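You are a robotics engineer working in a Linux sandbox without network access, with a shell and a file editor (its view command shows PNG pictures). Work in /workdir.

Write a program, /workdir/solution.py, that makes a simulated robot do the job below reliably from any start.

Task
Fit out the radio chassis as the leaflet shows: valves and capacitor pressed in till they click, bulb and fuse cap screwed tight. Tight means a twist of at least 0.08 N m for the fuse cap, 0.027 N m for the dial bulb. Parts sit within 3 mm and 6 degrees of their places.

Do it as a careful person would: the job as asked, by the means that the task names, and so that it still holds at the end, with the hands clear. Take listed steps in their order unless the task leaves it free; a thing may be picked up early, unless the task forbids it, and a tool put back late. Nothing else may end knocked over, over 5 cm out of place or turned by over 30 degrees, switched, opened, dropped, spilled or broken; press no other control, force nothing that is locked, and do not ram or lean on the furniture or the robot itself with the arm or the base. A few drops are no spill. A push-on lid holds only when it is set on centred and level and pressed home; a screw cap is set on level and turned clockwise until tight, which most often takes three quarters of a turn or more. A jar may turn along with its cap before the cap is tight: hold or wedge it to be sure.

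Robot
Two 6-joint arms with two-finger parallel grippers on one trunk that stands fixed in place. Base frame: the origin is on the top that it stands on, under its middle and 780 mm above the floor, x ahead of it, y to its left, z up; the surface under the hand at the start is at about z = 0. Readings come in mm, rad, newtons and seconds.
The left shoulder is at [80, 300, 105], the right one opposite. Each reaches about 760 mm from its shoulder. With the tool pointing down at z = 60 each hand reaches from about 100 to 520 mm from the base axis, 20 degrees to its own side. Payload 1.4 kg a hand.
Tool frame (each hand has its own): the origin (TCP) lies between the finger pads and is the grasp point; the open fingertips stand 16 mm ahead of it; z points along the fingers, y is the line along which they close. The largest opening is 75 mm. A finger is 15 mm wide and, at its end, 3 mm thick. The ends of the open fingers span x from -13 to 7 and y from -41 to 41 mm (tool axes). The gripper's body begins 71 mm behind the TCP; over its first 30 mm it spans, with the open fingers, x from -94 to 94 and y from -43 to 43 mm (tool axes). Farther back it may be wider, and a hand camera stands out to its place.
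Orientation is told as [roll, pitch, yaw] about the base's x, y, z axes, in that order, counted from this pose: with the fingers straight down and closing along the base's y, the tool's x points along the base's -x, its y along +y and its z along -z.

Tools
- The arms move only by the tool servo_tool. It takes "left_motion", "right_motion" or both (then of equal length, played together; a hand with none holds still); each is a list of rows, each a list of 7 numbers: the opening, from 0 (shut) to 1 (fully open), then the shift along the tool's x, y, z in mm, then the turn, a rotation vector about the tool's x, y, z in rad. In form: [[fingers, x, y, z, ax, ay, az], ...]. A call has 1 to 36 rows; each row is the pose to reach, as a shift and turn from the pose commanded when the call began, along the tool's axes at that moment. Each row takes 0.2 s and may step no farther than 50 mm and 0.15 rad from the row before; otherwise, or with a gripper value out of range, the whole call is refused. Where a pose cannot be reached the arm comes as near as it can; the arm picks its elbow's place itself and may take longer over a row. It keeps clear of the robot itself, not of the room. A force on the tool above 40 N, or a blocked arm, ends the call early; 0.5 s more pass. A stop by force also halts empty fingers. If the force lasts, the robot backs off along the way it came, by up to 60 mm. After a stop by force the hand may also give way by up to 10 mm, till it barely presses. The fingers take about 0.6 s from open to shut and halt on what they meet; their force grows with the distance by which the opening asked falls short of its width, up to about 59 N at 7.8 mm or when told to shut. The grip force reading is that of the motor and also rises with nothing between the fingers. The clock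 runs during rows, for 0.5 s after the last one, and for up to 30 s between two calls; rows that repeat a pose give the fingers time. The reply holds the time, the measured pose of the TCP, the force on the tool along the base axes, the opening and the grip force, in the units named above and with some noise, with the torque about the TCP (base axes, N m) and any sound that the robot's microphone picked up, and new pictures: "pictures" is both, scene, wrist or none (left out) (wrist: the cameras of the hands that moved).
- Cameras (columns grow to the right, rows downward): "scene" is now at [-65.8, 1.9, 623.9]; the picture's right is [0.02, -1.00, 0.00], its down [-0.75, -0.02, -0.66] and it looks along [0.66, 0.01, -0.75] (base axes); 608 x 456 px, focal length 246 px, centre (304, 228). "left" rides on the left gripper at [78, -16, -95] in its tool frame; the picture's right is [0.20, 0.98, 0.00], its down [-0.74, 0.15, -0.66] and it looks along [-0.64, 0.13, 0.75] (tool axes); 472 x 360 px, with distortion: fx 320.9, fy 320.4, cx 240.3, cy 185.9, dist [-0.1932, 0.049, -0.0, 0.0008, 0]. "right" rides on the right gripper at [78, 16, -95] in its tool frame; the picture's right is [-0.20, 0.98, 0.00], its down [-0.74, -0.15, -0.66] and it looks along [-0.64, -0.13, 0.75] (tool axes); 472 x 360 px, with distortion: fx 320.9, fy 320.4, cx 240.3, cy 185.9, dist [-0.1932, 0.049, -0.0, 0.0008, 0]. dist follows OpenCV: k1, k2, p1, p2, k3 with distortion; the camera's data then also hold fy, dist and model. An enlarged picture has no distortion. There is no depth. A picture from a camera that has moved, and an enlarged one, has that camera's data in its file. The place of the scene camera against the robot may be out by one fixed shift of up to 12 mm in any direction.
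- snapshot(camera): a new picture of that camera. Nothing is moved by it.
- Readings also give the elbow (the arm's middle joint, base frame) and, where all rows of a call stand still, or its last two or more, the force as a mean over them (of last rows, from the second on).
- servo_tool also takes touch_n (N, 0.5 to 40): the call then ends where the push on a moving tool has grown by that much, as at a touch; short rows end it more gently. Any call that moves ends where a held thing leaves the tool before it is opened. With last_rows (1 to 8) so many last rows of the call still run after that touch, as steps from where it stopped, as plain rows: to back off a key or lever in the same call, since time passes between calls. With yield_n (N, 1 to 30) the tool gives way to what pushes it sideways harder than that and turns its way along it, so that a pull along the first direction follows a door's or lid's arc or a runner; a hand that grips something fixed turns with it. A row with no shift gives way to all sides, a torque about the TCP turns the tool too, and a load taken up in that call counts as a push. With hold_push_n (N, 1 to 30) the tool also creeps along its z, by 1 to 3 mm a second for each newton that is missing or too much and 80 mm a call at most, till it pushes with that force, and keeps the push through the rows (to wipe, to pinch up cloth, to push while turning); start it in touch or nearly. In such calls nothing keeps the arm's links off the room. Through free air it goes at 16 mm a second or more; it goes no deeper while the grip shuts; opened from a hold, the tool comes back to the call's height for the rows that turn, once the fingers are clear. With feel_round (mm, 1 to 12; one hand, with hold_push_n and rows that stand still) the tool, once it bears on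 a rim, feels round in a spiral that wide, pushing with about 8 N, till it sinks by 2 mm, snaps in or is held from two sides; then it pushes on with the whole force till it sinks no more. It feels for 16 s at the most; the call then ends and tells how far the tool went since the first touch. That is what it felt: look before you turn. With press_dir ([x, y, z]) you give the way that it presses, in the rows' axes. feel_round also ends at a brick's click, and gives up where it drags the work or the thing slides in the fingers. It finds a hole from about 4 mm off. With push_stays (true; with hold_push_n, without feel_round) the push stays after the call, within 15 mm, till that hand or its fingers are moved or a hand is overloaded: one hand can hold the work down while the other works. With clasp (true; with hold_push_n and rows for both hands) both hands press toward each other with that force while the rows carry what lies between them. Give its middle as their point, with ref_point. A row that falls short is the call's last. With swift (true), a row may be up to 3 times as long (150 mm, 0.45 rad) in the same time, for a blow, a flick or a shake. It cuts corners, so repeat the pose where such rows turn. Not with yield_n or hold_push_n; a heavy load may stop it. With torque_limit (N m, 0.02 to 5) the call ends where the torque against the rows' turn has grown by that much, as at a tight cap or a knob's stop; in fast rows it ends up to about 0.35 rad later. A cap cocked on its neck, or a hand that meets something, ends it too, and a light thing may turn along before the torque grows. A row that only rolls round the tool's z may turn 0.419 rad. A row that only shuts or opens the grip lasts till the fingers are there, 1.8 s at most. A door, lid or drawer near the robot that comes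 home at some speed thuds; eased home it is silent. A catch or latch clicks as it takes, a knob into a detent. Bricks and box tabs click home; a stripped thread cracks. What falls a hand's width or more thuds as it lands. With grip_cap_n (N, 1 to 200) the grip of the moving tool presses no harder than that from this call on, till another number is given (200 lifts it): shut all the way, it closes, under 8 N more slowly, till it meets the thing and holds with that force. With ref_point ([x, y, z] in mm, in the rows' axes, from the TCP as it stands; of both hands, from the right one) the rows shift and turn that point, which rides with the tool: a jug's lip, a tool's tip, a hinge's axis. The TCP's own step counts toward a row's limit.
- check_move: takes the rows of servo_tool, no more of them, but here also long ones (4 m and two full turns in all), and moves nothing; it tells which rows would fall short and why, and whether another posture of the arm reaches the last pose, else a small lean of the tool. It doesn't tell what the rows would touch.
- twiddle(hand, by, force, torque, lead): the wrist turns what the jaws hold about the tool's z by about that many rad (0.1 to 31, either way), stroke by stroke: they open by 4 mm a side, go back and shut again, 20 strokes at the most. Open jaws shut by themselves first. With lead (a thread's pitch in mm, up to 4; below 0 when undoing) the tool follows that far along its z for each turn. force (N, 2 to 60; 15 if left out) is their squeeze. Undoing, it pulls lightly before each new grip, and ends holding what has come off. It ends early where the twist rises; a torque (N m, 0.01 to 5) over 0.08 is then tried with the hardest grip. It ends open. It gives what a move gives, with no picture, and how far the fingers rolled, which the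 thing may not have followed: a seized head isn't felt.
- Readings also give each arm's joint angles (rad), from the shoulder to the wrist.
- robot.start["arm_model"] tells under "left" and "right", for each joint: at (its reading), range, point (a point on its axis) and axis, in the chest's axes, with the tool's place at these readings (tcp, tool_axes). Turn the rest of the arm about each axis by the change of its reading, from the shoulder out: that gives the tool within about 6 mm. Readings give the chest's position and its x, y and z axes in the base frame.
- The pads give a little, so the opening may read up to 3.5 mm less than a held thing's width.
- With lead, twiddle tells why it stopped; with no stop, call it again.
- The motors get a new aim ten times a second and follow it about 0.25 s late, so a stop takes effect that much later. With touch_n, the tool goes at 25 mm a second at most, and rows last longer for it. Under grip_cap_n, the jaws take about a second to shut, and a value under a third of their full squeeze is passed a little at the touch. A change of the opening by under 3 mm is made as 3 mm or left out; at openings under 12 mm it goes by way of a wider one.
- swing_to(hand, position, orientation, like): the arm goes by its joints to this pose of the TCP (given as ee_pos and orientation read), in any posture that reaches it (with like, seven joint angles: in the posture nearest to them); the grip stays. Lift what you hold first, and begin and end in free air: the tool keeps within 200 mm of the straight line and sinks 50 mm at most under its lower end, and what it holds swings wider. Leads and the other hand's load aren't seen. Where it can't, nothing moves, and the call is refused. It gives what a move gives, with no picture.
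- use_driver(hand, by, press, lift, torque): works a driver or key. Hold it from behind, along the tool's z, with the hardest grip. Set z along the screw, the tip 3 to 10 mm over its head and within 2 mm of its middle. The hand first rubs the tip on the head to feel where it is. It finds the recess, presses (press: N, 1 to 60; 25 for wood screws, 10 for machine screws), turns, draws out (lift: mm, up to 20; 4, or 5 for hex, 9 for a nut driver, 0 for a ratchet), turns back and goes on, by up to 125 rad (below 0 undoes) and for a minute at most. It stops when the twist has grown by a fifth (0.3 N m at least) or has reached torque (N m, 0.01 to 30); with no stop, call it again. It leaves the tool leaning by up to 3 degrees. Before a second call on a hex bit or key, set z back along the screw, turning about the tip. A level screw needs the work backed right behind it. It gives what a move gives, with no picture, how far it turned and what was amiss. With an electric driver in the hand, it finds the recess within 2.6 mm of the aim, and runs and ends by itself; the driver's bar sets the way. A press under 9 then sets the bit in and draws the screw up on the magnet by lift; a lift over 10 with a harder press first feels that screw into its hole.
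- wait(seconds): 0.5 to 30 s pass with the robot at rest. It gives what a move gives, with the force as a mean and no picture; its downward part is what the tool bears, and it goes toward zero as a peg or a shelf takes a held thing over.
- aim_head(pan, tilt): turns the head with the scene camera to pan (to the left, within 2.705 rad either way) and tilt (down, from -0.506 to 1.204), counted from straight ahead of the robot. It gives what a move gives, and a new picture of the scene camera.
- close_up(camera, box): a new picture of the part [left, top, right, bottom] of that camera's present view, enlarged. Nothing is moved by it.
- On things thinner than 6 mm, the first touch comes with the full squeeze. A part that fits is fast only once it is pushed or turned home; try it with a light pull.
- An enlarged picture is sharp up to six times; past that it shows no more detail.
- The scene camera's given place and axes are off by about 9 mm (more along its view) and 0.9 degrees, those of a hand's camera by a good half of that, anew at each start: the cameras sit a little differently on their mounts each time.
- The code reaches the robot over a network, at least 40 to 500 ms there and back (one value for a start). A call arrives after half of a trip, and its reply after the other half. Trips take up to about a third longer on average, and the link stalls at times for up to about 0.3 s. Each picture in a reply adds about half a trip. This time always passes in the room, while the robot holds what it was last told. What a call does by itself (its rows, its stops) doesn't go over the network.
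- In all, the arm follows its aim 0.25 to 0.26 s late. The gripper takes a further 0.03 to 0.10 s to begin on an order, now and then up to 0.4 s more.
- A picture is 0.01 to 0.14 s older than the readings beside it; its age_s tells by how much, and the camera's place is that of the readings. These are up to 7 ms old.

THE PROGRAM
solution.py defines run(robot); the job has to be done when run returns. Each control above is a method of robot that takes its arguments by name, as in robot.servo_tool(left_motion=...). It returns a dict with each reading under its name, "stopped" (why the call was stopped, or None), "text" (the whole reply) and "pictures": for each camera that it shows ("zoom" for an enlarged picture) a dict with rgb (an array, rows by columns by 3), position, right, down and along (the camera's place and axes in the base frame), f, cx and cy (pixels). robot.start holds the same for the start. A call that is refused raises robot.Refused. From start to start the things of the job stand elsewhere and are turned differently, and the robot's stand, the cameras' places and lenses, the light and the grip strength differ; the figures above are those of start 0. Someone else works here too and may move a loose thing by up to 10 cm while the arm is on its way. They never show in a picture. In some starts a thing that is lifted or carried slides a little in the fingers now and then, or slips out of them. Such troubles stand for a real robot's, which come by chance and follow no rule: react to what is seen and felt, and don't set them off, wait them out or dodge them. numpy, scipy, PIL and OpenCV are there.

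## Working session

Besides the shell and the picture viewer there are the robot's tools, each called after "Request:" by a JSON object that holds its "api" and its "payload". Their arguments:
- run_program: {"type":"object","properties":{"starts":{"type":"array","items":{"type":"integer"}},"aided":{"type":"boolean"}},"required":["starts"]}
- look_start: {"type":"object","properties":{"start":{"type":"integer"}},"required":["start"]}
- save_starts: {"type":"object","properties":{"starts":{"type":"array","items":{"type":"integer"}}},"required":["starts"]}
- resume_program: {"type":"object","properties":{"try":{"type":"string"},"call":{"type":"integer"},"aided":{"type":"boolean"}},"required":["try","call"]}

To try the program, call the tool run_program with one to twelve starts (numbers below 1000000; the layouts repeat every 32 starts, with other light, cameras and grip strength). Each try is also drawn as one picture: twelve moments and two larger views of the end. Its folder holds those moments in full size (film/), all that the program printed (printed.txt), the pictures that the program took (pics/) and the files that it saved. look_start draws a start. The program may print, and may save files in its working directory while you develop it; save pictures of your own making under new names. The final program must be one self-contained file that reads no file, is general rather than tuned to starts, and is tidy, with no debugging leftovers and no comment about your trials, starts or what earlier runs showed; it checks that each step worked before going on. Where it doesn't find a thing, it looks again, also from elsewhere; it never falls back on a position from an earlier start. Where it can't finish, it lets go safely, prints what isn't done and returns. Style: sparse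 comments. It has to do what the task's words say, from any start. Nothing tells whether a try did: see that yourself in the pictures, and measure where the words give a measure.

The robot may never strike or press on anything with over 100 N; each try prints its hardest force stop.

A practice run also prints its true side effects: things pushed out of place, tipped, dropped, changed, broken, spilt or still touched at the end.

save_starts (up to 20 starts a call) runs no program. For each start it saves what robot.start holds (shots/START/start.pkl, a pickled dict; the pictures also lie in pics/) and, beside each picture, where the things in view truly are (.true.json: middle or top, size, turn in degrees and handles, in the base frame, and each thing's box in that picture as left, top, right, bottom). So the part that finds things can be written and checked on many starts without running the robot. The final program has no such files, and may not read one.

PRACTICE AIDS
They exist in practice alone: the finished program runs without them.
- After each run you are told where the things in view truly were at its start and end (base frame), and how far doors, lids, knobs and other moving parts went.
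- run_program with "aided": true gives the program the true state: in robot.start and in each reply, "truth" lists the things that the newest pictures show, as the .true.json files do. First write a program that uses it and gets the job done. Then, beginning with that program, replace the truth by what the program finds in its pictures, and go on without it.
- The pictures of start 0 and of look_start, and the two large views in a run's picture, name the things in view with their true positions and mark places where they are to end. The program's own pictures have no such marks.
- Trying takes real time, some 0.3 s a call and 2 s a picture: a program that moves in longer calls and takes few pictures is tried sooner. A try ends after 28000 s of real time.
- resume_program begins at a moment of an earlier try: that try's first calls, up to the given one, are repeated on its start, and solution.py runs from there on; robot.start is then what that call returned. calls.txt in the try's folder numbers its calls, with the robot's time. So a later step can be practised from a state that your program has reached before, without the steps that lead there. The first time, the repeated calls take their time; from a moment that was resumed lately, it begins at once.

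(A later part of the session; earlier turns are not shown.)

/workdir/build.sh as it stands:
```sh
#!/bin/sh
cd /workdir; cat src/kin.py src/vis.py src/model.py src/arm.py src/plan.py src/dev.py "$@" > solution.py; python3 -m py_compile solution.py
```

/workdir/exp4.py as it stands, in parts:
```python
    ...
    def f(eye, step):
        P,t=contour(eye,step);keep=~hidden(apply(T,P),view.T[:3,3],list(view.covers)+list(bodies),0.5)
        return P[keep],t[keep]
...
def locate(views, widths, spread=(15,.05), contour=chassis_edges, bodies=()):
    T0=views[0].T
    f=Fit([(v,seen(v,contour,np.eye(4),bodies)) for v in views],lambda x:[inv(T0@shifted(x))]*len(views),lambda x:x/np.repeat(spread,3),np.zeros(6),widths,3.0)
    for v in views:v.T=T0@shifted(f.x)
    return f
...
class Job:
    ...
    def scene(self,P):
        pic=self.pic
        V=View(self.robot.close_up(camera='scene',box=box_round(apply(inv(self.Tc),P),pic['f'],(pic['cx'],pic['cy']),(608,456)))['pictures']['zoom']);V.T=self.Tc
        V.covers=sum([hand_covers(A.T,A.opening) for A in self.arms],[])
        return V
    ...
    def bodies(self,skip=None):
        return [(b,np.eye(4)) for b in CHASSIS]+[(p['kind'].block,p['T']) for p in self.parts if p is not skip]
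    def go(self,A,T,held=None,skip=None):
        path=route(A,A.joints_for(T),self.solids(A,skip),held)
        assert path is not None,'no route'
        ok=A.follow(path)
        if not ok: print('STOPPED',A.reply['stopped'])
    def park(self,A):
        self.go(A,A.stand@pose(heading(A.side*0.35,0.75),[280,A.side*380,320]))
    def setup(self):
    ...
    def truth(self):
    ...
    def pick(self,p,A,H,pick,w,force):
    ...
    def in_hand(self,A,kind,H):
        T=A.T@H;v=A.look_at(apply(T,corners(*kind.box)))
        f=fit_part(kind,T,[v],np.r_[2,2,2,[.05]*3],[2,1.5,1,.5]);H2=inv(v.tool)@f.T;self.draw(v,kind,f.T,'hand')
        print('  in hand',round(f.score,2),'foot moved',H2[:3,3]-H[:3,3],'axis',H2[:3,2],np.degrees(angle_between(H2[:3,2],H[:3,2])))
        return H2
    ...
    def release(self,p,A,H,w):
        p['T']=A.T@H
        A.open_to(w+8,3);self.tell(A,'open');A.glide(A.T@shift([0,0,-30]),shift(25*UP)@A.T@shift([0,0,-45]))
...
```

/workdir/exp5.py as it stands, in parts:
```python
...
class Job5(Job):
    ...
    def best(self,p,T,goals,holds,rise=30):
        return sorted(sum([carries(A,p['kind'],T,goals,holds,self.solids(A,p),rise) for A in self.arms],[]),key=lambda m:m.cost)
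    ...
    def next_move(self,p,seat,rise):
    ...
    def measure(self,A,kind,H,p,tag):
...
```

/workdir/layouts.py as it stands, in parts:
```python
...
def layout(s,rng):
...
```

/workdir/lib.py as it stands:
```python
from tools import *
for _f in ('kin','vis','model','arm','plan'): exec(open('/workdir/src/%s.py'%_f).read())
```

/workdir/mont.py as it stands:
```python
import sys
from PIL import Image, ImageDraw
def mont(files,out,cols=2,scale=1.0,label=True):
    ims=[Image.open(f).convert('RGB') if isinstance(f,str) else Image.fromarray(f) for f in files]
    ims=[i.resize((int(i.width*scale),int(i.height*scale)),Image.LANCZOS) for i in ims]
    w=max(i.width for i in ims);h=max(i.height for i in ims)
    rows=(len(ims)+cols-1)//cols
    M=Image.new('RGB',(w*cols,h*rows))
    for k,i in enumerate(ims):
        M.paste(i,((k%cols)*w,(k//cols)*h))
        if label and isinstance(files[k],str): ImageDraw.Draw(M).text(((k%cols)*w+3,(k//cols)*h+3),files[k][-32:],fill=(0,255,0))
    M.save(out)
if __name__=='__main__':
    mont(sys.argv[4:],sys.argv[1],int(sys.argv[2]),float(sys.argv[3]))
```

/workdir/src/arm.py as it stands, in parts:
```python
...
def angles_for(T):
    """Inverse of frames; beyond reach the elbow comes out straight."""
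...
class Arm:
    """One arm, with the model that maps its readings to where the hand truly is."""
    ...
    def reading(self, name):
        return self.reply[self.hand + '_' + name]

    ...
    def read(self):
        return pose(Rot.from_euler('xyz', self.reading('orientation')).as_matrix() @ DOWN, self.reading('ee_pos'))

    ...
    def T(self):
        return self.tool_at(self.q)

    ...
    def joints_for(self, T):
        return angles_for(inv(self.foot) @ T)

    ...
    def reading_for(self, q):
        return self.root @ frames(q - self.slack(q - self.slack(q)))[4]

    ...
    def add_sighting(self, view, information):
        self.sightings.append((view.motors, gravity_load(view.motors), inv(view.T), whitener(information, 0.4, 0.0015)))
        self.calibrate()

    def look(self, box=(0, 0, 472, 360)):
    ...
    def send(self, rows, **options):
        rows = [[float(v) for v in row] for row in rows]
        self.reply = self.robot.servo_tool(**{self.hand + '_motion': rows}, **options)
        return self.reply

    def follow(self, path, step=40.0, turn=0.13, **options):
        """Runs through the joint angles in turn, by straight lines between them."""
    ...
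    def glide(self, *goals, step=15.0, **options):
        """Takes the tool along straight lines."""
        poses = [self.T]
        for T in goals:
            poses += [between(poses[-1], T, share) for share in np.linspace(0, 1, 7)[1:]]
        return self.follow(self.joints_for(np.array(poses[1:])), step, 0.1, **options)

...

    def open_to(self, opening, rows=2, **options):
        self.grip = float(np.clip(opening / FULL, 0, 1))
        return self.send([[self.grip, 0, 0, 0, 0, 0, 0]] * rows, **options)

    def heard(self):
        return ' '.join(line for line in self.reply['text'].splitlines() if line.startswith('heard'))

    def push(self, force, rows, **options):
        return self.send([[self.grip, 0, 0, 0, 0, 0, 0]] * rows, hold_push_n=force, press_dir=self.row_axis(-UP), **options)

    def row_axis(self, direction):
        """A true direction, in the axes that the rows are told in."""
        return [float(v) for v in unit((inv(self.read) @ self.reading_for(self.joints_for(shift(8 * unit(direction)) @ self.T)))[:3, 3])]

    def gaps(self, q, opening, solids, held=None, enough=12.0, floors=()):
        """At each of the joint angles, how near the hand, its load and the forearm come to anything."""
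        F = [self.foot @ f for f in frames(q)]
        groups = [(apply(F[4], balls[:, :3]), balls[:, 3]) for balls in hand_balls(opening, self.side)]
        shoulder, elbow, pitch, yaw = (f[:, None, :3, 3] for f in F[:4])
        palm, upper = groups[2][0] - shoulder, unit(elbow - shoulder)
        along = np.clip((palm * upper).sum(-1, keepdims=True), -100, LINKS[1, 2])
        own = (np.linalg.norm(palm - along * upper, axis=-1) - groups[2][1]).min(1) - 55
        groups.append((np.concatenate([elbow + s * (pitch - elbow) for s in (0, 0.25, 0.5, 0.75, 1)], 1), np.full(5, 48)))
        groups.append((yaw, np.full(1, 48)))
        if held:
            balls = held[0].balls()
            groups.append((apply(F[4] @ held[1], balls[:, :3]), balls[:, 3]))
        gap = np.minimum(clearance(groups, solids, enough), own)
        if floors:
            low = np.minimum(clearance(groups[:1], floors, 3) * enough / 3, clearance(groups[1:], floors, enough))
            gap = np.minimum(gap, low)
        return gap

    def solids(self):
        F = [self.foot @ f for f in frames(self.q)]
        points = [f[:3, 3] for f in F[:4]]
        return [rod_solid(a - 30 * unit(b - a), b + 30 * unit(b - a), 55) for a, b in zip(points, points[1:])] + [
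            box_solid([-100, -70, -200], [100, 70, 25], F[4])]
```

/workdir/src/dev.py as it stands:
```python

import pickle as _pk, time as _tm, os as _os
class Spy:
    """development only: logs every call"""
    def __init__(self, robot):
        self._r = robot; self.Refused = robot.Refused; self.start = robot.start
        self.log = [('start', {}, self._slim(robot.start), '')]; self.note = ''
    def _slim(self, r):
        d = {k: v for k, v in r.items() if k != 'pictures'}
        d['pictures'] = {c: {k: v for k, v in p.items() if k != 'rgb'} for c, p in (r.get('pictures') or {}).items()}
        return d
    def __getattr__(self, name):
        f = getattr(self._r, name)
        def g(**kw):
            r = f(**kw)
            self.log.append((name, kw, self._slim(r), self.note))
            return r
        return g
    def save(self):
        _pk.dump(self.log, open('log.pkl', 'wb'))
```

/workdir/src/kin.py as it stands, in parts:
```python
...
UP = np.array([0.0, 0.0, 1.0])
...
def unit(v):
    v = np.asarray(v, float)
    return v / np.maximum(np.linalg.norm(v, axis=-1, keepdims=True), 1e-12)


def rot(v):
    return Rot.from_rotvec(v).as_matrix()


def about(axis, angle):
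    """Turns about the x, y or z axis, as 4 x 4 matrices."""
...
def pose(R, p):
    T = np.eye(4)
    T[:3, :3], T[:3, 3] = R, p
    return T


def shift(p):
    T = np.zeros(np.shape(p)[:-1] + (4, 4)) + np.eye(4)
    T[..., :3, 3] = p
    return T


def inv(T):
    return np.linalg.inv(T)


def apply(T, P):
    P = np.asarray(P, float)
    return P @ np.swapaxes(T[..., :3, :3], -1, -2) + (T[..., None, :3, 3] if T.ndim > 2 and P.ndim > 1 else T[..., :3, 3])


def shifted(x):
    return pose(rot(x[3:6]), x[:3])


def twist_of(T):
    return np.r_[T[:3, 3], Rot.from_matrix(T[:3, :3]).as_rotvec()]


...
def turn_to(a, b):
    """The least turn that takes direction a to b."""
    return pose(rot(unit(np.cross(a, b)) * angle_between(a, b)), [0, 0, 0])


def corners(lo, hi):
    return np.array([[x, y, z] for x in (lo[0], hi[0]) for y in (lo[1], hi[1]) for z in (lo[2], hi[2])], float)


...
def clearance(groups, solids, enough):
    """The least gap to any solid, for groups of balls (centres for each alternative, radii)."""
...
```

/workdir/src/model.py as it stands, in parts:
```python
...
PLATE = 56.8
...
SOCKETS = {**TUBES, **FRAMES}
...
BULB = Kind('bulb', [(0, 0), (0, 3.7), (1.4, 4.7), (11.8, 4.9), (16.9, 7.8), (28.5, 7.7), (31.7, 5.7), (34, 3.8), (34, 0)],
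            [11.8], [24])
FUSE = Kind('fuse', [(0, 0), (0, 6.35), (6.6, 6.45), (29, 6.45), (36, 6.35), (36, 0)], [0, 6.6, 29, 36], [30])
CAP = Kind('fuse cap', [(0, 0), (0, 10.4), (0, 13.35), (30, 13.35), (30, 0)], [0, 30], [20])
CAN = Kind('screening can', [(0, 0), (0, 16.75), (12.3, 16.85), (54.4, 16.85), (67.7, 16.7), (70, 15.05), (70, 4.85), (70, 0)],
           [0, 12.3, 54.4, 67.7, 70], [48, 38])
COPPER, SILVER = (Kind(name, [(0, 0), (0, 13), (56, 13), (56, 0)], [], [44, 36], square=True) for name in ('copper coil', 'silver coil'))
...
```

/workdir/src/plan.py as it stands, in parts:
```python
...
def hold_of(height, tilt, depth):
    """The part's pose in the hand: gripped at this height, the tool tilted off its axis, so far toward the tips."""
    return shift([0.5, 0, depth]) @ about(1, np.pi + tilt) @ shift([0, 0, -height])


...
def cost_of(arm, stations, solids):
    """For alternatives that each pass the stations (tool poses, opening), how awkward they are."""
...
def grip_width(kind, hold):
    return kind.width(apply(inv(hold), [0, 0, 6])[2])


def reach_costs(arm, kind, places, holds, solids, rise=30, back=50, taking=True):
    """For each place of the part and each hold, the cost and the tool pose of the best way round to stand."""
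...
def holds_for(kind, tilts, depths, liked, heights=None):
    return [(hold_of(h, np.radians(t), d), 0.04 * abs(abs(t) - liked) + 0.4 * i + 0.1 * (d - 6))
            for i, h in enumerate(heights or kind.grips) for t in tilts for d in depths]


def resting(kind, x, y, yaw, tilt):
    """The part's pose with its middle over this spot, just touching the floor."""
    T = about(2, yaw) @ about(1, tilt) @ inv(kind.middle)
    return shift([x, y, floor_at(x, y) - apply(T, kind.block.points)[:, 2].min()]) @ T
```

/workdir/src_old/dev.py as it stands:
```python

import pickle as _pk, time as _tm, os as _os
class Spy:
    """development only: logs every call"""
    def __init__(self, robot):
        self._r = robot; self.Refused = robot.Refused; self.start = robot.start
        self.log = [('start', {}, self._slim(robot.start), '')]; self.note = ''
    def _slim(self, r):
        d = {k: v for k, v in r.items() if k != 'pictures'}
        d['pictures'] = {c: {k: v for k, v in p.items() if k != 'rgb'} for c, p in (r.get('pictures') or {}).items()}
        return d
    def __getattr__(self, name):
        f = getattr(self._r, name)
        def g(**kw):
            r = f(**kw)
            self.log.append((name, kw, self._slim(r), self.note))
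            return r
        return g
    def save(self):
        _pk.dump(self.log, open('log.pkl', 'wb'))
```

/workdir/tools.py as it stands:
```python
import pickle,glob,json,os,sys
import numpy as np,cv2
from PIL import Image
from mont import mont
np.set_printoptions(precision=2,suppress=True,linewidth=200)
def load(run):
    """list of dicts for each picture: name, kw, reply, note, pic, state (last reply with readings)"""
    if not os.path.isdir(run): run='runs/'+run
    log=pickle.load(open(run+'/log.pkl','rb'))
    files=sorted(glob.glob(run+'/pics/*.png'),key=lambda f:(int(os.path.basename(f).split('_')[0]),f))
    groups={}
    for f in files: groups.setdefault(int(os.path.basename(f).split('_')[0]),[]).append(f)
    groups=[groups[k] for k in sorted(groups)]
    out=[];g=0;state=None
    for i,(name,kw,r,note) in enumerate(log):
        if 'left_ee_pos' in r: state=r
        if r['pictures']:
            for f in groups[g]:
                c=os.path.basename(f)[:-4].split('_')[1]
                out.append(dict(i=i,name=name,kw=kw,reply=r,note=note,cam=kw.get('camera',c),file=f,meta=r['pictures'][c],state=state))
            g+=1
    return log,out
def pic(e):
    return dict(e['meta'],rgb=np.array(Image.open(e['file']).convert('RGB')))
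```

```bash
cd /workdir && cat > tmp/a.py <<'E'
from tools import *
log=pickle.load(open('runs/008_start3/log.pkl','rb'))
for i in list(range(60,72))+[137,140,143]:
    n,kw,r,_=log[i]
    print(i,n,{k:(np.array(v)[[0,-1]].round(2).tolist(),len(v)) if 'motion' in k else v for k,v in kw.items()})
    if n!='close_up':print('   ',r['right_ee_pos'],r['right_orientation'],r['right_contact_force'],r['right_torque'])
print(log[137][2]['text'])
E
./py tmp/a.py | cut -c1-400
```

```text
60 close_up {'camera': 'right', 'box': [0.0, 0.0, 472.0, 360.0]}
61 close_up {'camera': 'right', 'box': [140.98482622862556, 48.74825744621104, 369.12489524174873, 222.75339482910164]}
62 servo_tool {'right_motion': ([[0.0, 2.4, 0.28, -0.9, -0.0, 0.01, -0.02], [0.0, 2.03, 0.49, 1.75, 0.01, 0.01, -0.0]], 5)}
    [435.2, -118.6, 115.8] [-0.012, -0.305, 0.571] [5.9, 1.8, 3.4] [0.02, 0.03, 0.04]
63 servo_tool {'right_motion': ([[0.0, -0.23, 0.29, -4.45, -0.01, 0.0, -0.0], [0.0, -0.63, 0.5, -1.81, 0.01, -0.0, 0.01]], 5)}
    [436.2, -118.2, 119.0] [-0.021, -0.309, 0.56] [-6.1, -3.2, -3.0] [-0.01, -0.05, 0.07]
64 servo_tool {'right_motion': ([[0.0, 1.74, 0.49, -1.73, -0.02, 0.01, -0.01], [0.0, 1.35, 0.74, 0.91, -0.0, 0.0, -0.0]], 5)}
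    [433.8, -119.2, 115.9] [-0.014, -0.303, 0.558] [4.8, 1.6, 1.7] [-0.01, 0.03, 0.06]
65 servo_tool {'right_motion': ([[0.0, -1.63, 0.04, -3.9, -0.01, 0.0, -0.02], [0.0, -2.03, 0.28, -1.26, 0.0, -0.01, -0.0]], 5)}
    [434.3, -117.2, 118.4] [-0.021, -0.307, 0.564] [4.6, 1.4, 1.5] [0.04, 0.05, 0.03]
66 servo_tool {'right_motion': ([[0.0, 0.53, -1.37, -1.93, -0.02, 0.0, -0.01], [0.0, 0.14, -1.12, 0.71, -0.0, -0.0, 0.0]], 5)}
    [434.6, -118.3, 116.7] [-0.014, -0.31, 0.562] [5.4, 3.4, 0.8] [0.0, 0.03, 0.05]
67 servo_tool {'right_motion': ([[0.0, 0.21, 0.02, 0.67, 0.0, -0.0, -0.0], [0.0, 2.16, 0.18, 6.66, 0.0, -0.0, -0.0]], 6)}
    [435.5, -117.6, 113.1] [-0.014, -0.318, 0.562] [5.4, 2.5, 5.2] [0.01, 0.06, 0.02]
68 close_up {'camera': 'right', 'box': [0.0, 0.0, 472.0, 360.0]}
69 close_up {'camera': 'right', 'box': [140.24272843776916, 48.675288904560816, 368.8659963501617, 223.04896782079243]}
70 servo_tool {'right_motion': ([[0.0, 0.31, 0.02, 0.94, 0.0, -0.0, -0.0], [0.0, 5.47, 0.43, 16.43, 0.0, -0.0, -0.0]], 9)}
    [435.2, -117.7, 104.1] [-0.014, -0.332, 0.56] [-1.7, -0.9, 16.9] [-0.02, 0.06, 0.04]
71 close_up {'camera': 'right', 'box': [0.0, 0.0, 472.0, 360.0]}
137 servo_tool {'right_motion': ([[0.52, 0.92, -0.32, 5.13, 0.01, 0.02, 0.03], [0.52, 9.29, -3.18, 51.25, 0.05, 0.17, 0.27]], 6)}
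    [435.1, -118.5, 123.2] [0.023, -0.066, 0.134] [-4.3, -1.2, -0.2] [0.01, -0.01, -0.01]
140 close_up {'camera': 'right', 'box': [0.0, 0.0, 472.0, 360.0]}
143 close_up {'camera': 'right', 'box': [0.0, 0.0, 472.0, 360.0]}
time_s: 179.3
left_ee_pos: [280.8, 382.7, 320.1]
left_orientation: [0.031, -0.775, 0.309]
left_contact_force: [1.0, -0.4, -0.1]
left_torque: [-0.03, -0.02, 0.04]
left_opening: 75.0
left_gripper_force: 0.0
left_joint angles: [-0.351, -0.401, 0.0, 1.449, 1.319, 1.574, -0.03]
left_elbow: [-17.9, 271.1, 348.0]
right_ee_pos: [435.1, -118.5, 123.2]
right_orientation: [0.023, -0.066, 0.134]
right_contact_force: [-4.3, -1.2, -0.2]
right_torque: [0.01, -0.01, -0.01]
right_opening: 38.6
right_gripper_force: 0.1
right_joint angles: [0.419, 0.742, 0.0, 0.803, 1.527, 1.567, 0.284]
right_elbow: [241.2, -219.0, 299.9]
right hand out of reach, approached as far as the arm can: row 4 (row 4: joint 4 at its end (1 is at the shoulder); short by 5.0 mm and 0.052 rad)
right joints allow a turn about the tool's z of: [1.745, -2.443]
chest position: [-0.0, -0.1, 105.1]
chest axes: [[1.0, 0.0, 0.0], [0.0, 1.0, 0.0], [0.0, 0.0, 1.0]]
head pan, tilt: [0.002, 0.901]
```

```bash
cd /workdir && cat > tmp/a.py <<'E'
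from lib import *
import matplotlib; matplotlib.use('Agg')
E
./py tmp/a.py 2>&1 | tail -1; cat > tmp/fric.py <<'E'
from lib import *
def series(run,hand):
    log=pickle.load(open('runs/'+run+'/log.pkl','rb'))
    class R: start=dict(log[0][2],pictures={h:dict(log[0][2]['pictures'][h]) for h in('left','right')})
    A=Arm(R,hand);cmd=A.read;out=[];back=inv(A.root)
    for i,(n,kw,r,_) in enumerate(log):
        if hand+'_ee_pos' not in r: continue
        q0=A.motors;A.reply=r
        rows=kw.get(hand+'_motion')
        if rows is None and n!='twiddle':continue
        us=[angles_for(back@cmd)]
        if rows is not None:
            us+=[angles_for(back@cmd@shifted(np.array(w[1:]))) for w in rows];cmd=cmd@shifted(np.array(rows[-1][1:]))
        odd=bool(r['stopped']) or 'hold_push_n' in kw or 'out of reach' in r['text'] or n=='twiddle'
        if 'commanded pose is now' in r['text']: cmd=A.read
        out.append(dict(i=i,us=np.array(us),q0=q0,q=A.motors,odd=odd,F=A.reading('contact_force'),M=A.reading('torque')))
    return out
if __name__=='__main__':
    np.set_printoptions(precision=1)
    for e in series('008_start3','right')[:45]:
        print(e['i'],'odd' if e['odd'] else '   ','du',(e['us'][-1]-e['us'][0])*1e3,'dq',(e['q']-e['q0'])*1e3,'u-q',(e['us'][-1]-e['q'])*1e3)
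E
./py tmp/fric.py
```

```text
ModuleNotFoundError: No module named 'matplotlib'
2     du [-350.5 -816.6  143.6  -86.7    6.7   -4.2] dq [-346.2 -813.4  143.4  -88.9   13.3    2.4] u-q [-4.5 -2.2 -1.1  3.6 -6.6 -6.9]
21     du [1073.3  493.7  -55.5  -87.5   45.1  109.6] dq [1062.5  492.1  -59.6  -75.7   30.1   96.5] u-q [ 4.1  0.3  2.9 -8.1  6.3  6.1]
23     du [ 176.1  255.9 -202.7  168.2  190.3  742.8] dq [ 179.8  257.7 -200.7  157.9  192.3  744.8] u-q [ 0.5 -1.5  0.9  2.1  4.4  4.2]
25     du [ -322.9  -106.4   134.3   -77.9  -408.3 -1480.5] dq [ -323.6  -108.4   143.2   -80.3  -398.7 -1474.4] u-q [ 1.1  0.4 -8.   4.5 -5.2 -1.9]
27     du [ 176.9   -8.4    0.6  -48.3  208.9 -158.3] dq [ 178.5   -6.2   -8.1  -38.1  201.  -155.6] u-q [-0.5 -1.8  0.7 -5.7  2.7 -4.6]
29     du [ -49.8  -22.4   73.6 -106.9   -4.3 1748.8] dq [ -52.9  -23.6   79.2 -112.2   -3.6 1733.7] u-q [ 2.6 -0.5 -5.  -0.3  2.  10.5]
31     du [ 141.  -168.8  303.3 -422.2  114.3 -786.8] dq [ 139.4 -164.   296.3 -417.3  108.9 -771.2] u-q [ 4.2 -5.3  2.  -5.2  7.4 -5.1]
34     du [-1190.8  -429.1  -238.4   561.1  -152.5  -206.2] dq [-1179.7  -434.3  -231.8   549.4  -134.3  -203.1] u-q [ -6.8  -0.1  -4.6   6.4 -10.8  -8.2]
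49     du [ 907.7   70.8  757.  -425.4   16.3   24. ] dq [ 900.2   62.   760.6 -417.4    5.1   12.3] u-q [ 0.6  8.8 -8.2 -1.6  0.4  3.5]
51     du [  -6.3  120.7  104.4 -230.1    1.3    2.8] dq [   1.4  130.8   96.4 -230.2    4.5    6.9] u-q [-7.1 -1.4 -0.1 -1.6 -2.7 -0.6]
52     du [-7.6 -9.8  9.  -1.2 -3.1 -4.1] dq [-14.9  -7.    8.6  -4.6  -6.3  -0.8] u-q [ 0.2 -4.2  0.3  1.8  0.5 -3.9]
53     du [0. 0. 0. 0. 0. 0.] dq [-0.1 -0.4  0.8 -0.3 -0.  -0.1] u-q [ 0.4 -3.8 -0.5  2.1  0.5 -3.8]
54     du [ -0.8 -29.7 -99.5 129.   -0.3  -0.7] dq [   0.1  -27.2 -101.1  128.3    0.     0.1] u-q [-0.5 -6.3  1.1  2.8  0.2 -4.6]
56     du [-103.5  651.3 -955.4  324.2  -50.6 -101.9] dq [-102.1  639.6 -944.8  321.5  -49.  -101.2] u-q [-1.9  5.5 -9.5  5.4 -1.4 -5.2]
59     du [  1.4  13.9  45.  -41.6   8.6  -0.2] dq [  1.5  16.   36.4 -36.1   8.2   0.9] u-q [-2.1  3.4 -0.9 -0.1 -1.  -6.3]
62     du [ 7.2  0.3  7.8 -1.4 16.9  2.7] dq [  3.8   4.2   9.3  -2.3   8.1 -10.1] u-q [ 1.3 -0.5 -2.3  0.8  7.7  6.4]
63     du [ 3.4 -3.7 -1.7  1.2  8.8 12.8] dq [  3.5   0.4 -12.6   7.1  12.9  14. ] u-q [ 1.3 -4.5  8.6 -5.1  3.6  5.2]
64     du [-0.1 -4.1 10.9 -6.  -4.2 -1.2] dq [-2.1 -5.1 18.9 -7.1 -6.4 -0.3] u-q [ 3.4 -3.5  0.7 -3.9  5.8  4.3]
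65     du [ 2.1  1.  -7.8  1.1  2.3 -0.9] dq [  6.4   1.5 -11.5   5.3   6.7   0.5] u-q [-0.9 -4.   4.3 -8.1  1.4  2.9]
66     du [-4.3 -0.5  3.6 -4.2 -4.5 -1.4] dq [ -5.7  -3.8  12.5 -10.9  -8.4  -3.4] u-q [ 0.4 -0.8 -4.6 -1.4  5.3  5. ]
67     du [  0.1  -1.5  30.  -28.5   0.    0.1] dq [  0.2  -4.4  21.6 -25.2  -0.7   0.5] u-q [ 0.3  2.1  3.8 -4.6  6.   4.6]
70     du [  0.3  -0.7  69.7 -69.    0.1   0.3] dq [ -0.5 -16.3  61.1 -58.7  -0.9   1.9] u-q [  1.1  17.8  12.4 -14.9   7.1   3. ]
73     du [0. 0. 0. 0. 0. 0.] dq [  0.   14.2  18.4 -14.5   0.4   1.3] u-q [ 1.1  3.6 -6.1 -0.4  6.6  1.7]
74     du [  -2.7  -32.  -224.1  256.6   -0.8   -2.5] dq [   0.2  -37.1 -217.4  243.5   -0.3   -3.3] u-q [ -1.8   8.7 -12.8  12.7   6.1   2.4]
75     du [-779.2 -763.1  225.   121.4   43.6   81. ] dq [-772.6 -757.7  215.9  130.    58.7   89.8] u-q [-8.4  3.3 -3.7  4.1 -9.  -6.4]
77     du [ 299.   217.4  726.6 -556.5  -31.4  -47.8] dq [ 290.1  214.5  725.4 -550.2  -37.5  -51.9] u-q [ 0.5  6.2 -2.4 -2.2 -2.9 -2.3]
79     du [   9.1  126.1   83.1 -212.5    4.     6.9] dq [  14.2  128.9   80.2 -208.     2.2    8.6] u-q [-4.5  3.3  0.5 -6.7 -1.1 -4. ]
80     du [-5.5 -3.   3.6 -5.   1.7 -2.2] dq [-6.3  1.1  0.8 -2.9 -0.5 -1.2] u-q [-3.8 -0.7  3.2 -8.8  1.1 -5. ]
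81     du [0. 0. 0. 0. 0. 0.] dq [-0.7 -1.5  3.7 -5.2  0.3  1.3] u-q [-3.1  0.8 -0.5 -3.6  0.8 -6.3]
82     du [ -0.6 -37.9 -89.2 127.   -0.2  -0.6] dq [ -2.5 -35.1 -85.7 115.8  -0.8  -1.3] u-q [-1.1 -2.1 -4.   7.6  1.4 -5.5]
84     du [ 473.6  411.9 -733.8  283.5  -35.5  -43.9] dq [ 470.7  404.  -734.1  288.   -35.4  -49.1] u-q [ 1.7  5.9 -3.7  3.1  1.3 -0.4]
87     du [  7.6  43.6  28.7 -29.8  14.6   4.8] dq [  9.3  49.4  22.7 -22.3  14.8   1.9] u-q [ 0.   0.1  2.3 -4.4  1.1  2.5]
90     du [ -0.4  14.7 -24.7  23.8  -5.2   4. ] dq [ -1.5  12.6 -14.1  15.8 -12.1   0.9] u-q [ 1.2  2.3 -8.4  3.5  7.9  5.6]
91     du [  1.2   2.3 -10.8   8.    6.9   3.1] dq [  0.    5.2 -21.9  18.1   5.8   1.8] u-q [ 2.3 -0.6  2.7 -6.6  9.   6.9]
92     du [  1.1  -2.9  11.1 -10.1   1.1   1.2] dq [  3.5  -0.7  14.3 -15.3   6.3   1.4] u-q [-0.  -2.8 -0.5 -1.4  3.8  6.6]
93     du [-2.3 -2.3 -3.   5.  -5.3 -0.2] dq [-2.2 -6.   2.8  1.8 -5.6  4.6] u-q [-0.1  0.8 -6.3  1.8  4.1  1.9]
94     du [-0.1  3.7 -5.9  3.3  0.3 -4.8] dq [ -0.4   5.4 -10.8   7.4  -0.6  -5.2] u-q [ 0.2 -0.9 -1.3 -2.3  5.   2.3]
95     du [  0.1   0.2  27.5 -27.7   0.    0.1] dq [  1.   -9.   28.4 -28.6   1.4   1.2] u-q [-0.6  8.3 -2.3 -1.4  3.6  1.2]
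98     du [ -0.2   0.1 -31.9  31.8  -0.1  -0.2] dq [ -0.8   2.8 -27.4  22.5   1.2   1.2] u-q [-0.   5.6 -6.8  7.9  2.4 -0.2]
101     du [-1.8  5.2  3.2  3.6 -3.1 -1.2] dq [-2.4 11.3  0.6  9.7 -5.3 -7.8] u-q [ 0.6 -0.4 -4.2  1.8  4.6  6.4]
102     du [ 0.6 -6.   2.5 -6.   2.3  6.6] dq [ 0.5 -4.4  1.7 -4.7  4.3 12. ] u-q [ 0.7 -2.  -3.4  0.5  2.5  1. ]
103     du [ 0.1 -1.6  0.8 -1.3 -2.1 -5.5] dq [ -1.7  -2.7   0.6  -0.3  -7.8 -10.1] u-q [ 2.5 -0.9 -3.3 -0.5  8.2  5.5]
104     du [  0.1   0.2  27.5 -27.7   0.    0.1] dq [  4.   -5.5  22.5 -24.6   6.3   6. ] u-q [-1.4  4.9  1.7 -3.7  2.  -0.3]
107     du [ -0.2   0.1 -31.8  31.8  -0.1  -0.2] dq [  0.6   7.3 -32.8  26.4   0.3   0.6] u-q [-2.2 -2.4  2.7  1.7  1.6 -1.1]
110     du [-1.6  2.1  6.4 -0.4 -0.9 -2.8] dq [-4.3  4.5  2.  10.  -4.1 -8.5] u-q [ 0.6 -4.8  7.1 -8.7  4.7  4.6]
```

```bash
cd /workdir && cat > tmp/a.py <<'E'
from layouts import *
rng=np.random.default_rng(0)
for s in range(16):
    arms,parts,W=layout(s,rng)
    print(s,'cy',-W[1,3],' '.join('%s%s(%d,%d)'%(k.name.split()[0][:4]+k.name[-1],'^' if T[2,2]>.8 else '_',*(T@k.middle)[:2,3]) for k,T in parts if k in(BULB,FUSE,CAP,CAN,COPPER,SILVER)))
E
./py tmp/a.py
```

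```text
0 cy 20.0 scren^(0,215) scren_(-154,229) scren^(-31,-203) coppl^(-107,-254) fusee^(-114,-130) fusep^(-15,-325) bulbb_(26,-230)
1 cy -80.0 scren^(0,215) scren^(-24,325) scren^(-15,-199) silvl^(68,325) coppl^(15,-333) fusee_(-135,-156) fusep^(-43,-346) bulbb_(61,-307)
2 cy -80.0 scren^(0,215) scren_(65,410) scren^(-28,-218) silvl^(12,316) fusee^(-75,-215) fusep^(-39,-373)
3 cy 20.0 scren^(0,215) scren^(-22,-219) silvl^(15,337) coppl^(32,-308) fusee^(-114,-186) fusep^(-38,-329) bulbb_(114,-330)
4 cy -80.0 scren^(0,215) scren^(36,371) scren^(-30,-210) silvl^(-18,404) coppl^(-172,-297) fusee^(-93,-209)
5 cy 20.0 scren^(0,215) scren^(3,408) scren^(0,-215) silvl^(-170,344) coppl^(37,-286) fusee_(-133,-185) fusep^(-95,-346) bulbb_(139,-261)
6 cy 20.0 scren^(0,215) scren^(49,372) scren^(0,-215) silvl_(0,421) coppl^(96,-302) fusee^(-75,-215) fusep^(-34,-370) bulbb_(78,-366)
7 cy 20.0 scren^(-16,217) scren^(-40,-215) silvl_(158,325) coppl^(72,-406) fusee^(-98,-198) fusep^(-37,-345) bulbb_(-128,-402)
8 cy 20.0 scren^(0,215) scren^(-136,246) scren^(-30,-211) silvl^(-33,406) coppl^(95,-333) fusee^(-99,-216) fusep^(-100,-350)
9 cy -30.0 scren^(-24,201) scren^(-98,242) scren^(12,-198) silvl^(57,319) coppl_(166,-288) fusee^(-130,-139) fusep_(-84,-404) bulbb_(60,-351)
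10 cy -80.0 scren^(0,215) scren^(-25,459) scren^(-38,-198) silvl^(50,393) coppl^(-104,-273) fusee^(-82,-190) bulbb_(47,-325)
11 cy -80.0 scren^(12,204) scren_(151,297) scren^(-20,-216) silvl^(-119,466) fusee^(-75,-215) fusep_(-48,-405) bulbb_(-148,-317)
12 cy 20.0 scren^(-21,197) scren^(0,-215) coppl_(169,-294) fusee^(-105,-200) fusep^(-7,-336) bulbb_(87,-342)
13 cy 70.0 scren^(0,201) scren^(-11,296) scren^(0,-215) silvl_(167,318) coppl_(-169,-224) fusee^(-68,-194) fusep^(-57,-404) bulbb_(-116,-301)
14 cy -80.0 scren^(0,215) scren^(-138,258) scren^(0,-215) silvl_(161,367) coppl^(114,-303) fusee^(-75,-215) fusep^(-3,-354) bulbb_(-154,-303)
15 cy -80.0 scren^(0,215) scren^(38,308) scren^(15,-212) silvl^(-152,449) fusee^(-75,-215) bulbb_(-44,-259)
```

```bash
cd /workdir && python3 - <<'E'
import re
s=open('src/arm.py').read()
s=s.replace("gap = np.minimum(clearance(groups, solids, enough), own)","gap = np.where(own > 0, clearance(groups, solids, enough), own)")
s=s.replace('''    def open_to(self''','''    def trace(self, base, poses, **options):
        """One row for each pose, as a move from the base pose: the load that the arm bears now stays on."""
        q = self.joints_for(np.array([base] + list(poses)))
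        back = inv(self.reading_for(q[0]))
        return self.send([[self.grip, *twist_of(back @ self.reading_for(angles))] for angles in q[1:]], **options)

    def open_to(self''')
open('src/arm.py','w').write(s)
E
cat > exp6.py <<'E'
exec(open('/workdir/exp5.py').read().split('def run(')[0])
OFFS=[(1.2,0),(-1.2,.6),(0,-1.2),(-1.8,-1)]
class Job6(Job5):
    def true(self,kind,seat):
        self.scene(apply(seat,corners([-25,-25,0],[25,25,kind.length+10])))
        n={FUSE:'fuse cartridge',BULB:'dial bulb'}.get(kind,kind.name);c=apply(inv(self.W),seat[:3,3])
        return [((np.array(o['centre'])-c-[0,0,kind.length/2]).round(1).tolist(),o['yaw'],o.get('tilt')) for o in self.robot.log[-1][2].get('truth') or [] if o['name']==n and np.hypot(*(o['centre']-c)[:2])<30]
    def brief(self,A):
        return 'F %s M %s %s %s'%(A.reading('contact_force'),A.reading('torque'),(A.reply['stopped'] or '')[:110],A.heard())
    def fetch(self,p,name):
        kind=p['kind'];seat=shift([*SOCKETS[name][:2],PLATE+.7]);rim=SOCKETS[name][4]-.7
        goal=shift(16*UP)@seat if kind is CAP else seat
        for hop in range(4):
            m=self.next_move(p,goal,75 if kind is CAN else 35)
            if m is None:print(kind.name,'NO PLAN');return
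            A=m.arm;w=grip_width(kind,m.hold);tilt=np.degrees(np.arctan2(-m.hold[0,2],-m.hold[2,2]))
            print(kind.name,A.hand,'cost %.1f tilt %.0f'%(m.cost,tilt),'to',m.goal[:3,3],m.goal[:3,2])
            for B in self.arms:
                if B is not A and B.T[2,3]<280:self.park(B)
            H=self.pick(p,A,m.hold,m.pick,w,200 if kind is not BULB else 20)
            if m.goal is goal:break
            def at(z):
                X=m.put@H@kind.middle;G=m.goal@kind.middle;return shift(G[:3,3]+z*UP)@turn_to(X[:3,2],G[:3,2])@shift(-X[:3,3])@m.put
            self.go(A,at(25),(kind,H),p);H=self.in_hand(A,kind,H);A.glide(at(6));A.glide(at(-4),step=2,touch_n=2);print('  down',(A.T@H)[:3,3]-m.goal[:3,3],(A.T@H)[:3,2],self.brief(A))
            self.release(p,A,H,w);p['T']=m.goal;print('  stood',self.true(kind,m.goal))
        self.aim=seat;self.st=dict(A=A,H=H,put=m.put,seat=seat,rim=rim,w=w,p=p,kind=kind)
        self.go(A,self.goal({CAP:37}.get(kind,rim)+14),(kind,H),p)
        tool,self.st['H'],v,f=self.measure(A,kind,H,p,'high');A.add_sighting(v,f.information)
        A.glide(self.goal(rim+9));tool,self.st['H'],v,f=self.measure(A,kind,self.st['H'],p,'hover');self.st['fix']=A.T@inv(tool)
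        return True
    def goal(self,z,off=(0,0)):
        s=self.st;X=s['put']@s['H'];return s.get('fix',np.eye(4))@shift(s['seat'][:3,3]+[off[0],off[1],z])@turn_to(X[:3,2],UP)@shift(-X[:3,3])@s['put']
    def foot(self):
        s=self.st;return (inv(s['fix'])@s['A'].T@s['H'])[:3,3]-s['seat'][:3,3]
    def attempt(self,method,off):
        s=self.st;A,rim,kind=s['A'],s['rim'],s['kind'];t0=A.reply['time_s']
        A.glide(self.goal(rim+9,off));A.glide(self.goal(rim+1.5,off),step=3);f0=self.foot();T=A.T;down=A.row_axis(-UP);note=''
        if method=='feel':
            A.send([[A.grip,0,0,0,0,0,0]]*2,hold_push_n=6,press_dir=down,feel_round=2.5)
        if method in('spiral','posspiral'):
            if method=='posspiral':A.trace(T,[shift(-z*UP)@T for z in (2,4,6,7)])
            else:A.push(2,3)
            for k,(r0,r1) in enumerate([(1,2.5),(2.5,4),(4,5.5)]):
                if self.foot()[2]<rim-2:break
                T=A.T;a=np.arange(1,21)*np.pi/4;r=np.r_[np.linspace(r0,r1,17),r1*.6,r1*.3,0]
                A.trace(T,[shift([x,y,0])@T for x,y in zip(r*np.cos(a),r*np.sin(a))],**(dict(hold_push_n=2,press_dir=down) if method=='spiral' else {}));note='calls %d'%(k+1)
        if method=='tilt':
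            d=unit(T[:3,1]*[1,1,0])
            if kind.square:d=unit(d+np.cross(UP,d))
            hollow=-1 if kind in(CAP,CAN) else 1;r=kind.radius*(1.4 if kind.square else 1);c=(T@s['H'])[:3,3]+hollow*0+r*d
            def at(along,z,th):return shift(c+along*d*hollow+z*UP)@pose(rot(np.cross(UP,d)*th),[0,0,0])@shift(-c)@T
            th=.07
            A.trace(T,[at(-1,1,th/2),at(-3.5,1,th),at(-3.5,-2,th),at(-3.5,-5,th),at(-3.5,-7,th),at(-1,-7,th),at(2,-7,th),at(4,-7,th),at(4,-7,th),at(4,-7,.6*th),at(3.5,-7,.3*th),at(3,-7.5,0),at(2,-8,-.2*th),at(0,-9,0),at(0,-9,0)])
        f1=self.foot();b=self.brief(A);H0=s['H']
        ok=f1[2]<rim-1.8
        print(' %s %s %s from %s to %s %s t=%.0f'%(method,off,'IN ' if ok else 'OUT',f0,f1,note,A.reply['time_s']-t0),b)
        return ok
    def out(self):
        s=self.st;A=s['A'];A.glide(shift((s['rim']+9-self.foot()[2])*UP)@A.T,step=4)
        tool,s['H'],v,f=self.measure(A,s['kind'],s['H'],s['p'],'out');s['fix']=A.T@inv(tool)
    def trials(self,methods,offs=OFFS):
        for method in methods:
            for off in offs:
                self.attempt(method,off);print('     true',self.true(self.st['kind'],self.st['seat']));self.out()
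    def enter(self):
        for m in('spiral','feel','tilt','feel'):
            if self.attempt(m,(0,0)):return True
            self.out()
    def sink(self,force=3):
        s=self.st;A=s['A']
        for k in range(3):
            T=A.T;a=np.arange(1,13)*np.pi/3;r=np.r_[[2.5]*10,1,0]
            A.trace(T,[shift([x,y,0])@T for x,y in zip(r*np.cos(a),r*np.sin(a))],hold_push_n=force*(k+1),press_dir=A.row_axis(-UP));print('  sink',self.foot(),self.true(s['kind'],s['seat']),self.brief(A))
            if s['kind'] in(CAP,BULB):break
        A.push(1,6)
    def leave(self):
        s=self.st;self.release(s['p'],s['A'],s['H'],s['w']);s['p']['done']=True;print('  left',self.true(s['kind'],s['seat']))
    def strokes(self,plan):
        s=self.st;A,kind,seat,p,w=s['A'],s['kind'],s['seat'],s['p'],s['w']
        z=self.foot()[2];X=shift(z*UP)@seat;S=self.solids(A,p);best=None
        for tilt in(0,10,20,30):
            H=hold_of(kind.grips[0],np.radians(tilt),6);spins=np.radians(np.arange(-180,180,5));Ts=X@about(2,spins)@inv(H)
            c=cost_of(A,[(Ts,w+9)],S)
            for n in(24,18,12,9,6):
                for i in range(len(c)):
                    cc=c[np.arange(i,i+n+1)%len(c)].max()+6/n*4+tilt*.02
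                    if best is None or cc<best[0]:best=(cc,tilt,n,Ts[np.arange(i,i+n+1)%len(c)],H)
        cc,tilt,n,Ts,H=best;print('  strokes cost %.1f tilt %d deg %d'%(cc,tilt,n*5),A.joints_for(Ts[[0,-1]]).ravel())
        A.open_to(w+9,3);print('  opened',self.true(kind,seat));A.glide(A.T@shift([0,0,-25]));A.follow([A.joints_for(Ts[-1]@shift([0,0,-25]))])
        v=A.look();f=locate([v],[2,1.5,1,.6],(3,.01),bodies=self.bodies(p)[5:]+[(kind.block,X)]);A.add_sighting(v,f.information)
        A.glide(Ts[-1]);A.glide(Ts[-1]);stops=0;k=0
        for force,limit,count in plan:
            for _ in range(count):
                A.open_to(0,1,grip_cap_n=force);T=A.T;c=X[:3,3];o=A.opening;g=A.reading('gripper_force')
                steps=int(n*5/5)
                A.trace(T,[shift(c-min(j,3)*UP)@about(2,-np.radians(5*j))@shift(-c)@T for j in range(1,steps+1)],torque_limit=limit);b=self.brief(A);st=A.reply['stopped']
                turned=np.degrees(twist_of(A.T@inv(T))[5]);dz=A.T[2,3]-T[2,3]
                A.open_to(w+9,1);k+=1;print('  stroke %d grip %d/%.0f open %.1f limit %.3f turned %.0f dz %.1f'%(k,force,g,o,limit,turned,dz),self.true(kind,seat),b)
                now=int(np.clip(n+turned/5,0,n));A.follow(A.joints_for(Ts[now:]),step=20);A.glide(Ts[-1])
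                if st and 'torque' in st or st and 'twist' in st:break
        s['H']=H;A.glide(A.T@shift([0,0,-35]));p['T']=X;p['done']=True
    def stand_up(self,p,T,seat,rise):
        kind=p['kind']
        if kind is not BULB:return Job5.stand_up(self,p,T,seat,rise)
        return self.best(p,T,[resting(kind,x,y,0,0) for x,y in [(-45,-140),(-55,-130),(-62,-14),(-62,41),(-62,-71),(-62,98)]],holds_for(kind,[-55,-48,45,50,55,62,68],(6,9,11),55))
def run(robot):
    np.set_printoptions(precision=1,suppress=True,linewidth=200)
    robot=Spy(robot);J=Job6(robot);J.tell=lambda *a:0
    try:
        J.setup();J.truth();P=lambda k:min([p for p in J.parts if p['kind'] is k and 'done' not in p],key=lambda p:np.linalg.norm(p['T'][:2,3]-[0,-200]))
        key=P(FUSE)['T'][:2,3];near=lambda *a:np.linalg.norm(key-a)<6
        if near(-114,-186):
            J.fetch(P(FUSE),'fuse');J.trials(['feel','spiral','posspiral','tilt']);J.enter();J.sink();J.leave()
        if near(-99,-216):
            J.fetch(P(COPPER),'copper coil');J.trials(['spiral','posspiral','tilt','feel']);J.enter();J.sink();J.leave()
        if near(-105,-200):
            J.fetch(P(CAN),'right');J.trials(['spiral','posspiral','tilt','feel']);J.enter();J.sink();J.leave()
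        if near(-98,-198):
            J.fetch(P(FUSE),'fuse');J.enter();J.sink();J.leave();J.fetch(P(CAP),'fuse');J.enter();J.sink()
            J.strokes([(15,.05,14),(25,.1,2),(30,.2,2),(50,.4,2),(200,1.,3)])
        if near(-68,-194):
            if J.fetch(P(BULB),'bulb'):
                J.enter();J.sink(2);J.strokes([(8,.02,14),(10,.04,2),(15,.08,2),(30,.2,2),(200,.5,3)])
    finally: robot.save()
E
./build.sh exp6.py && cat > tmp/a.py <<'E'
from layouts import *
exec(open('exp6.py').read())
import time
for s in (13,14,11,7):
    arms,parts,W=layout(s,np.random.default_rng(0))
    J=Job6.__new__(Job6);J.arms=arms;J.parts=[dict(kind=k,T=T) for k,T in parts]
    p=[p for p in J.parts if p['kind'] is BULB][0]
    if s==13:p['T']=shift([-116,-301,17])@turn_to(UP,[.98,.19,0])@inv(BULB.middle)
    seat=shift([*SOCKETS['bulb'][:2],PLATE+.7])
    for hop in range(4):
        t=time.time();m=J.next_move(p,seat,35)
        if m is None:print(s,'none');break
        print(s,m.arm.hand,round(m.cost,1),np.degrees(np.arctan2(-m.hold[0,2],-m.hold[2,2])).round(),m.goal[:3,3].round(),m.goal[:3,2],time.time()-t);p['T']=m.goal
        if m.goal is seat:break
E
./py tmp/a.py
```

```text
Traceback (most recent call last):
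  File "/workdir/tmp/a.py", line 2, in <module>
    exec(open('exp6.py').read())
    ~~~~^^^^^^^^^^^^^^^^^^^^^^^^
  File "<string>", line 1, in <module>
  File "<string>", line 2
    exec(open('/workdir/exp4.py').read().split('
                                               ^
SyntaxError: unterminated string literal (detected at line 2)
```

```bash
cd /workdir && python3 - <<'E'
a=open('exp4.py').read().split('\ndef run(')[0]
b='\n'.join(open('exp5.py').read().split('\n')[2:]).split('\ndef run(')[0]
open('exp_b.py','w').write(a+'\n'+b+'\n')
s=open('exp6.py').read().split('\n',1)[1]
open('exp6.py','w').write(s)
E
./build.sh exp_b.py exp6.py; sed -i "s/^exec(open('exp6.py').read())/exec(open('exp_b.py').read());exec(open('exp6.py').read())/" tmp/a.py; ./py tmp/a.py
```

```text
13 none
14 right 7.0 68.0 [-62.  41.  57.] [0. 0. 1.] 0.09882760047912598
14 right 0.9 20.0 [  -8. -146.   58.] [0. 0. 1.] 0.1912517547607422
11 none
7 none
```

```bash
cd /workdir && cat > tmp/b.py <<'E'
from layouts import *
exec(open('exp_b.py').read());exec(open('exp6.py').read())
for s in (13,14,3):
    arms,parts,W=layout(s,np.random.default_rng(0))
    J=Job6.__new__(Job6);J.arms=arms;J.parts=[dict(kind=k,T=T) for k,T in parts]
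    p=[p for p in J.parts if p['kind'] is BULB][0];A=arms[1];S=J.solids(A,p)
    tl=[-55,-48,-40,35,40,45,50,55,62,68,75]
    print('start',s,tl)
    for d in (6,11):
        Hs=[hold_of(24,np.radians(t),d) for t in tl]
        print('put',d);print(reach_costs(A,BULB,[resting(BULB,x,y,0,0) for x,y in [(-45,-140),(-62,-14),(-7,-146)]],Hs,S,30,30,False)[0])
        print('pick',d);print(reach_costs(A,BULB,[resting(BULB,-200,-100,a,np.pi/2) for a in (0,np.pi/2,np.pi,-np.pi/2)]+[p['T']],Hs,S)[0])
E
./py tmp/b.py
```

```text
start 13 [-55, -48, -40, 35, 40, 45, 50, 55, 62, 68, 75]
put 6
[[ inf 2.85 1.06 0.08 0.08 0.07 0.06 0.06 0.23 0.36 0.98]
 [2.71 1.6  1.34 0.38 0.31 0.25 0.26 0.41 0.41 0.4  0.86]
 [ inf  inf 4.96 1.91 1.86 1.74 1.58 1.38 1.09 1.08 4.56]]
pick 6
[[inf inf inf inf inf inf inf inf inf inf inf]
 [inf inf inf inf inf inf inf inf inf inf inf]
 [inf inf inf inf inf inf inf inf inf inf inf]
 [inf inf inf inf inf inf inf inf inf inf inf]
 [inf inf inf inf inf inf inf inf inf inf inf]]
put 11
[[3.8  1.39 0.83 0.05 0.05 0.05 0.05 0.06 0.23 0.37 0.7 ]
 [1.1  0.7  0.61 0.26 0.28 0.23 0.24 0.34 0.35 0.33 0.68]
 [ inf 6.81 2.35 0.81 0.89 0.94 0.97 0.97 0.96 1.05 2.42]]
pick 11
[[ inf  inf  inf  inf  inf  inf  inf  inf  inf  inf  inf]
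 [ inf  inf  inf  inf  inf  inf  inf  inf  inf  inf 4.59]
 [ inf  inf  inf  inf  inf  inf  inf  inf  inf  inf  inf]
 [ inf  inf  inf  inf  inf  inf  inf  inf  inf  inf  inf]
 [ inf  inf  inf  inf  inf  inf  inf  inf  inf  inf  inf]]
start 14 [-55, -48, -40, 35, 40, 45, 50, 55, 62, 68, 75]
put 6
[[ inf 1.67 0.62 0.04 0.04 0.03 0.1  0.32 0.46 0.67 2.3 ]
 [2.85 1.75 1.61 0.5  0.44 0.39 0.41 0.56 0.8  1.59 2.4 ]
 [ inf  inf  inf 1.83 1.77 1.66 1.5  1.38 1.36 1.78  inf]]
pick 6
[[inf inf inf inf inf inf inf inf inf inf inf]
 [inf inf inf inf inf inf inf inf inf inf inf]
 [inf inf inf inf inf inf inf inf inf inf inf]
 [inf inf inf inf inf inf inf inf inf inf inf]
 [inf inf inf inf inf inf inf inf inf inf inf]]
put 11
[[4.18 0.63 0.57 0.01 0.01 0.01 0.11 0.32 0.47 0.72 2.1 ]
 [1.18 0.81 0.78 0.33 0.36 0.38 0.39 0.5  0.74 1.05 1.63]
 [ inf  inf 3.31 0.76 0.84 0.89 0.92 1.01 1.24 1.75 5.78]]
pick 11
[[ inf  inf  inf  inf  inf  inf  inf  inf  inf  inf  inf]
 [ inf  inf  inf  inf  inf  inf  inf  inf  inf  inf 3.76]
 [ inf  inf  inf  inf  inf  inf  inf  inf  inf  inf  inf]
 [ inf  inf  inf  inf  inf  inf  inf  inf  inf  inf  inf]
 [ inf  inf  inf  inf  inf  inf  inf  inf  inf 5.45 3.71]]
start 3 [-55, -48, -40, 35, 40, 45, 50, 55, 62, 68, 75]
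put 6
[[ inf 3.69 1.56 0.05 0.05 0.04 0.03 0.08 0.32 0.57 1.94]
 [2.73 1.62 1.36 0.42 0.35 0.29 0.3  0.45 0.45 0.64 1.59]
 [ inf  inf 4.99 1.89 1.83 1.72 1.55 1.35 1.19 1.2  5.45]]
pick 6
[[inf inf inf inf inf inf inf inf inf inf inf]
 [inf inf inf inf inf inf inf inf inf inf inf]
 [inf inf inf inf inf inf inf inf inf inf inf]
 [inf inf inf inf inf inf inf inf inf inf inf]
 [inf inf inf inf inf inf inf inf inf inf inf]]
put 11
[[4.58 1.97 0.86 0.02 0.02 0.02 0.02 0.08 0.32 0.53 1.75]
 [1.11 0.71 0.62 0.29 0.31 0.27 0.28 0.38 0.39 0.61 1.23]
 [ inf  inf 2.38 0.78 0.86 0.92 0.95 0.94 1.08 1.17 3.34]]
pick 11
[[ inf  inf  inf  inf  inf  inf  inf  inf  inf  inf  inf]
 [ inf  inf  inf  inf  inf  inf  inf  inf  inf  inf 3.94]
 [ inf  inf  inf  inf  inf  inf  inf  inf  inf  inf 4.09]
 [ inf  inf  inf  inf  inf  inf  inf  inf  inf  inf  inf]
 [ inf  inf  inf  inf  inf  inf  inf  inf  inf  inf  inf]]
```

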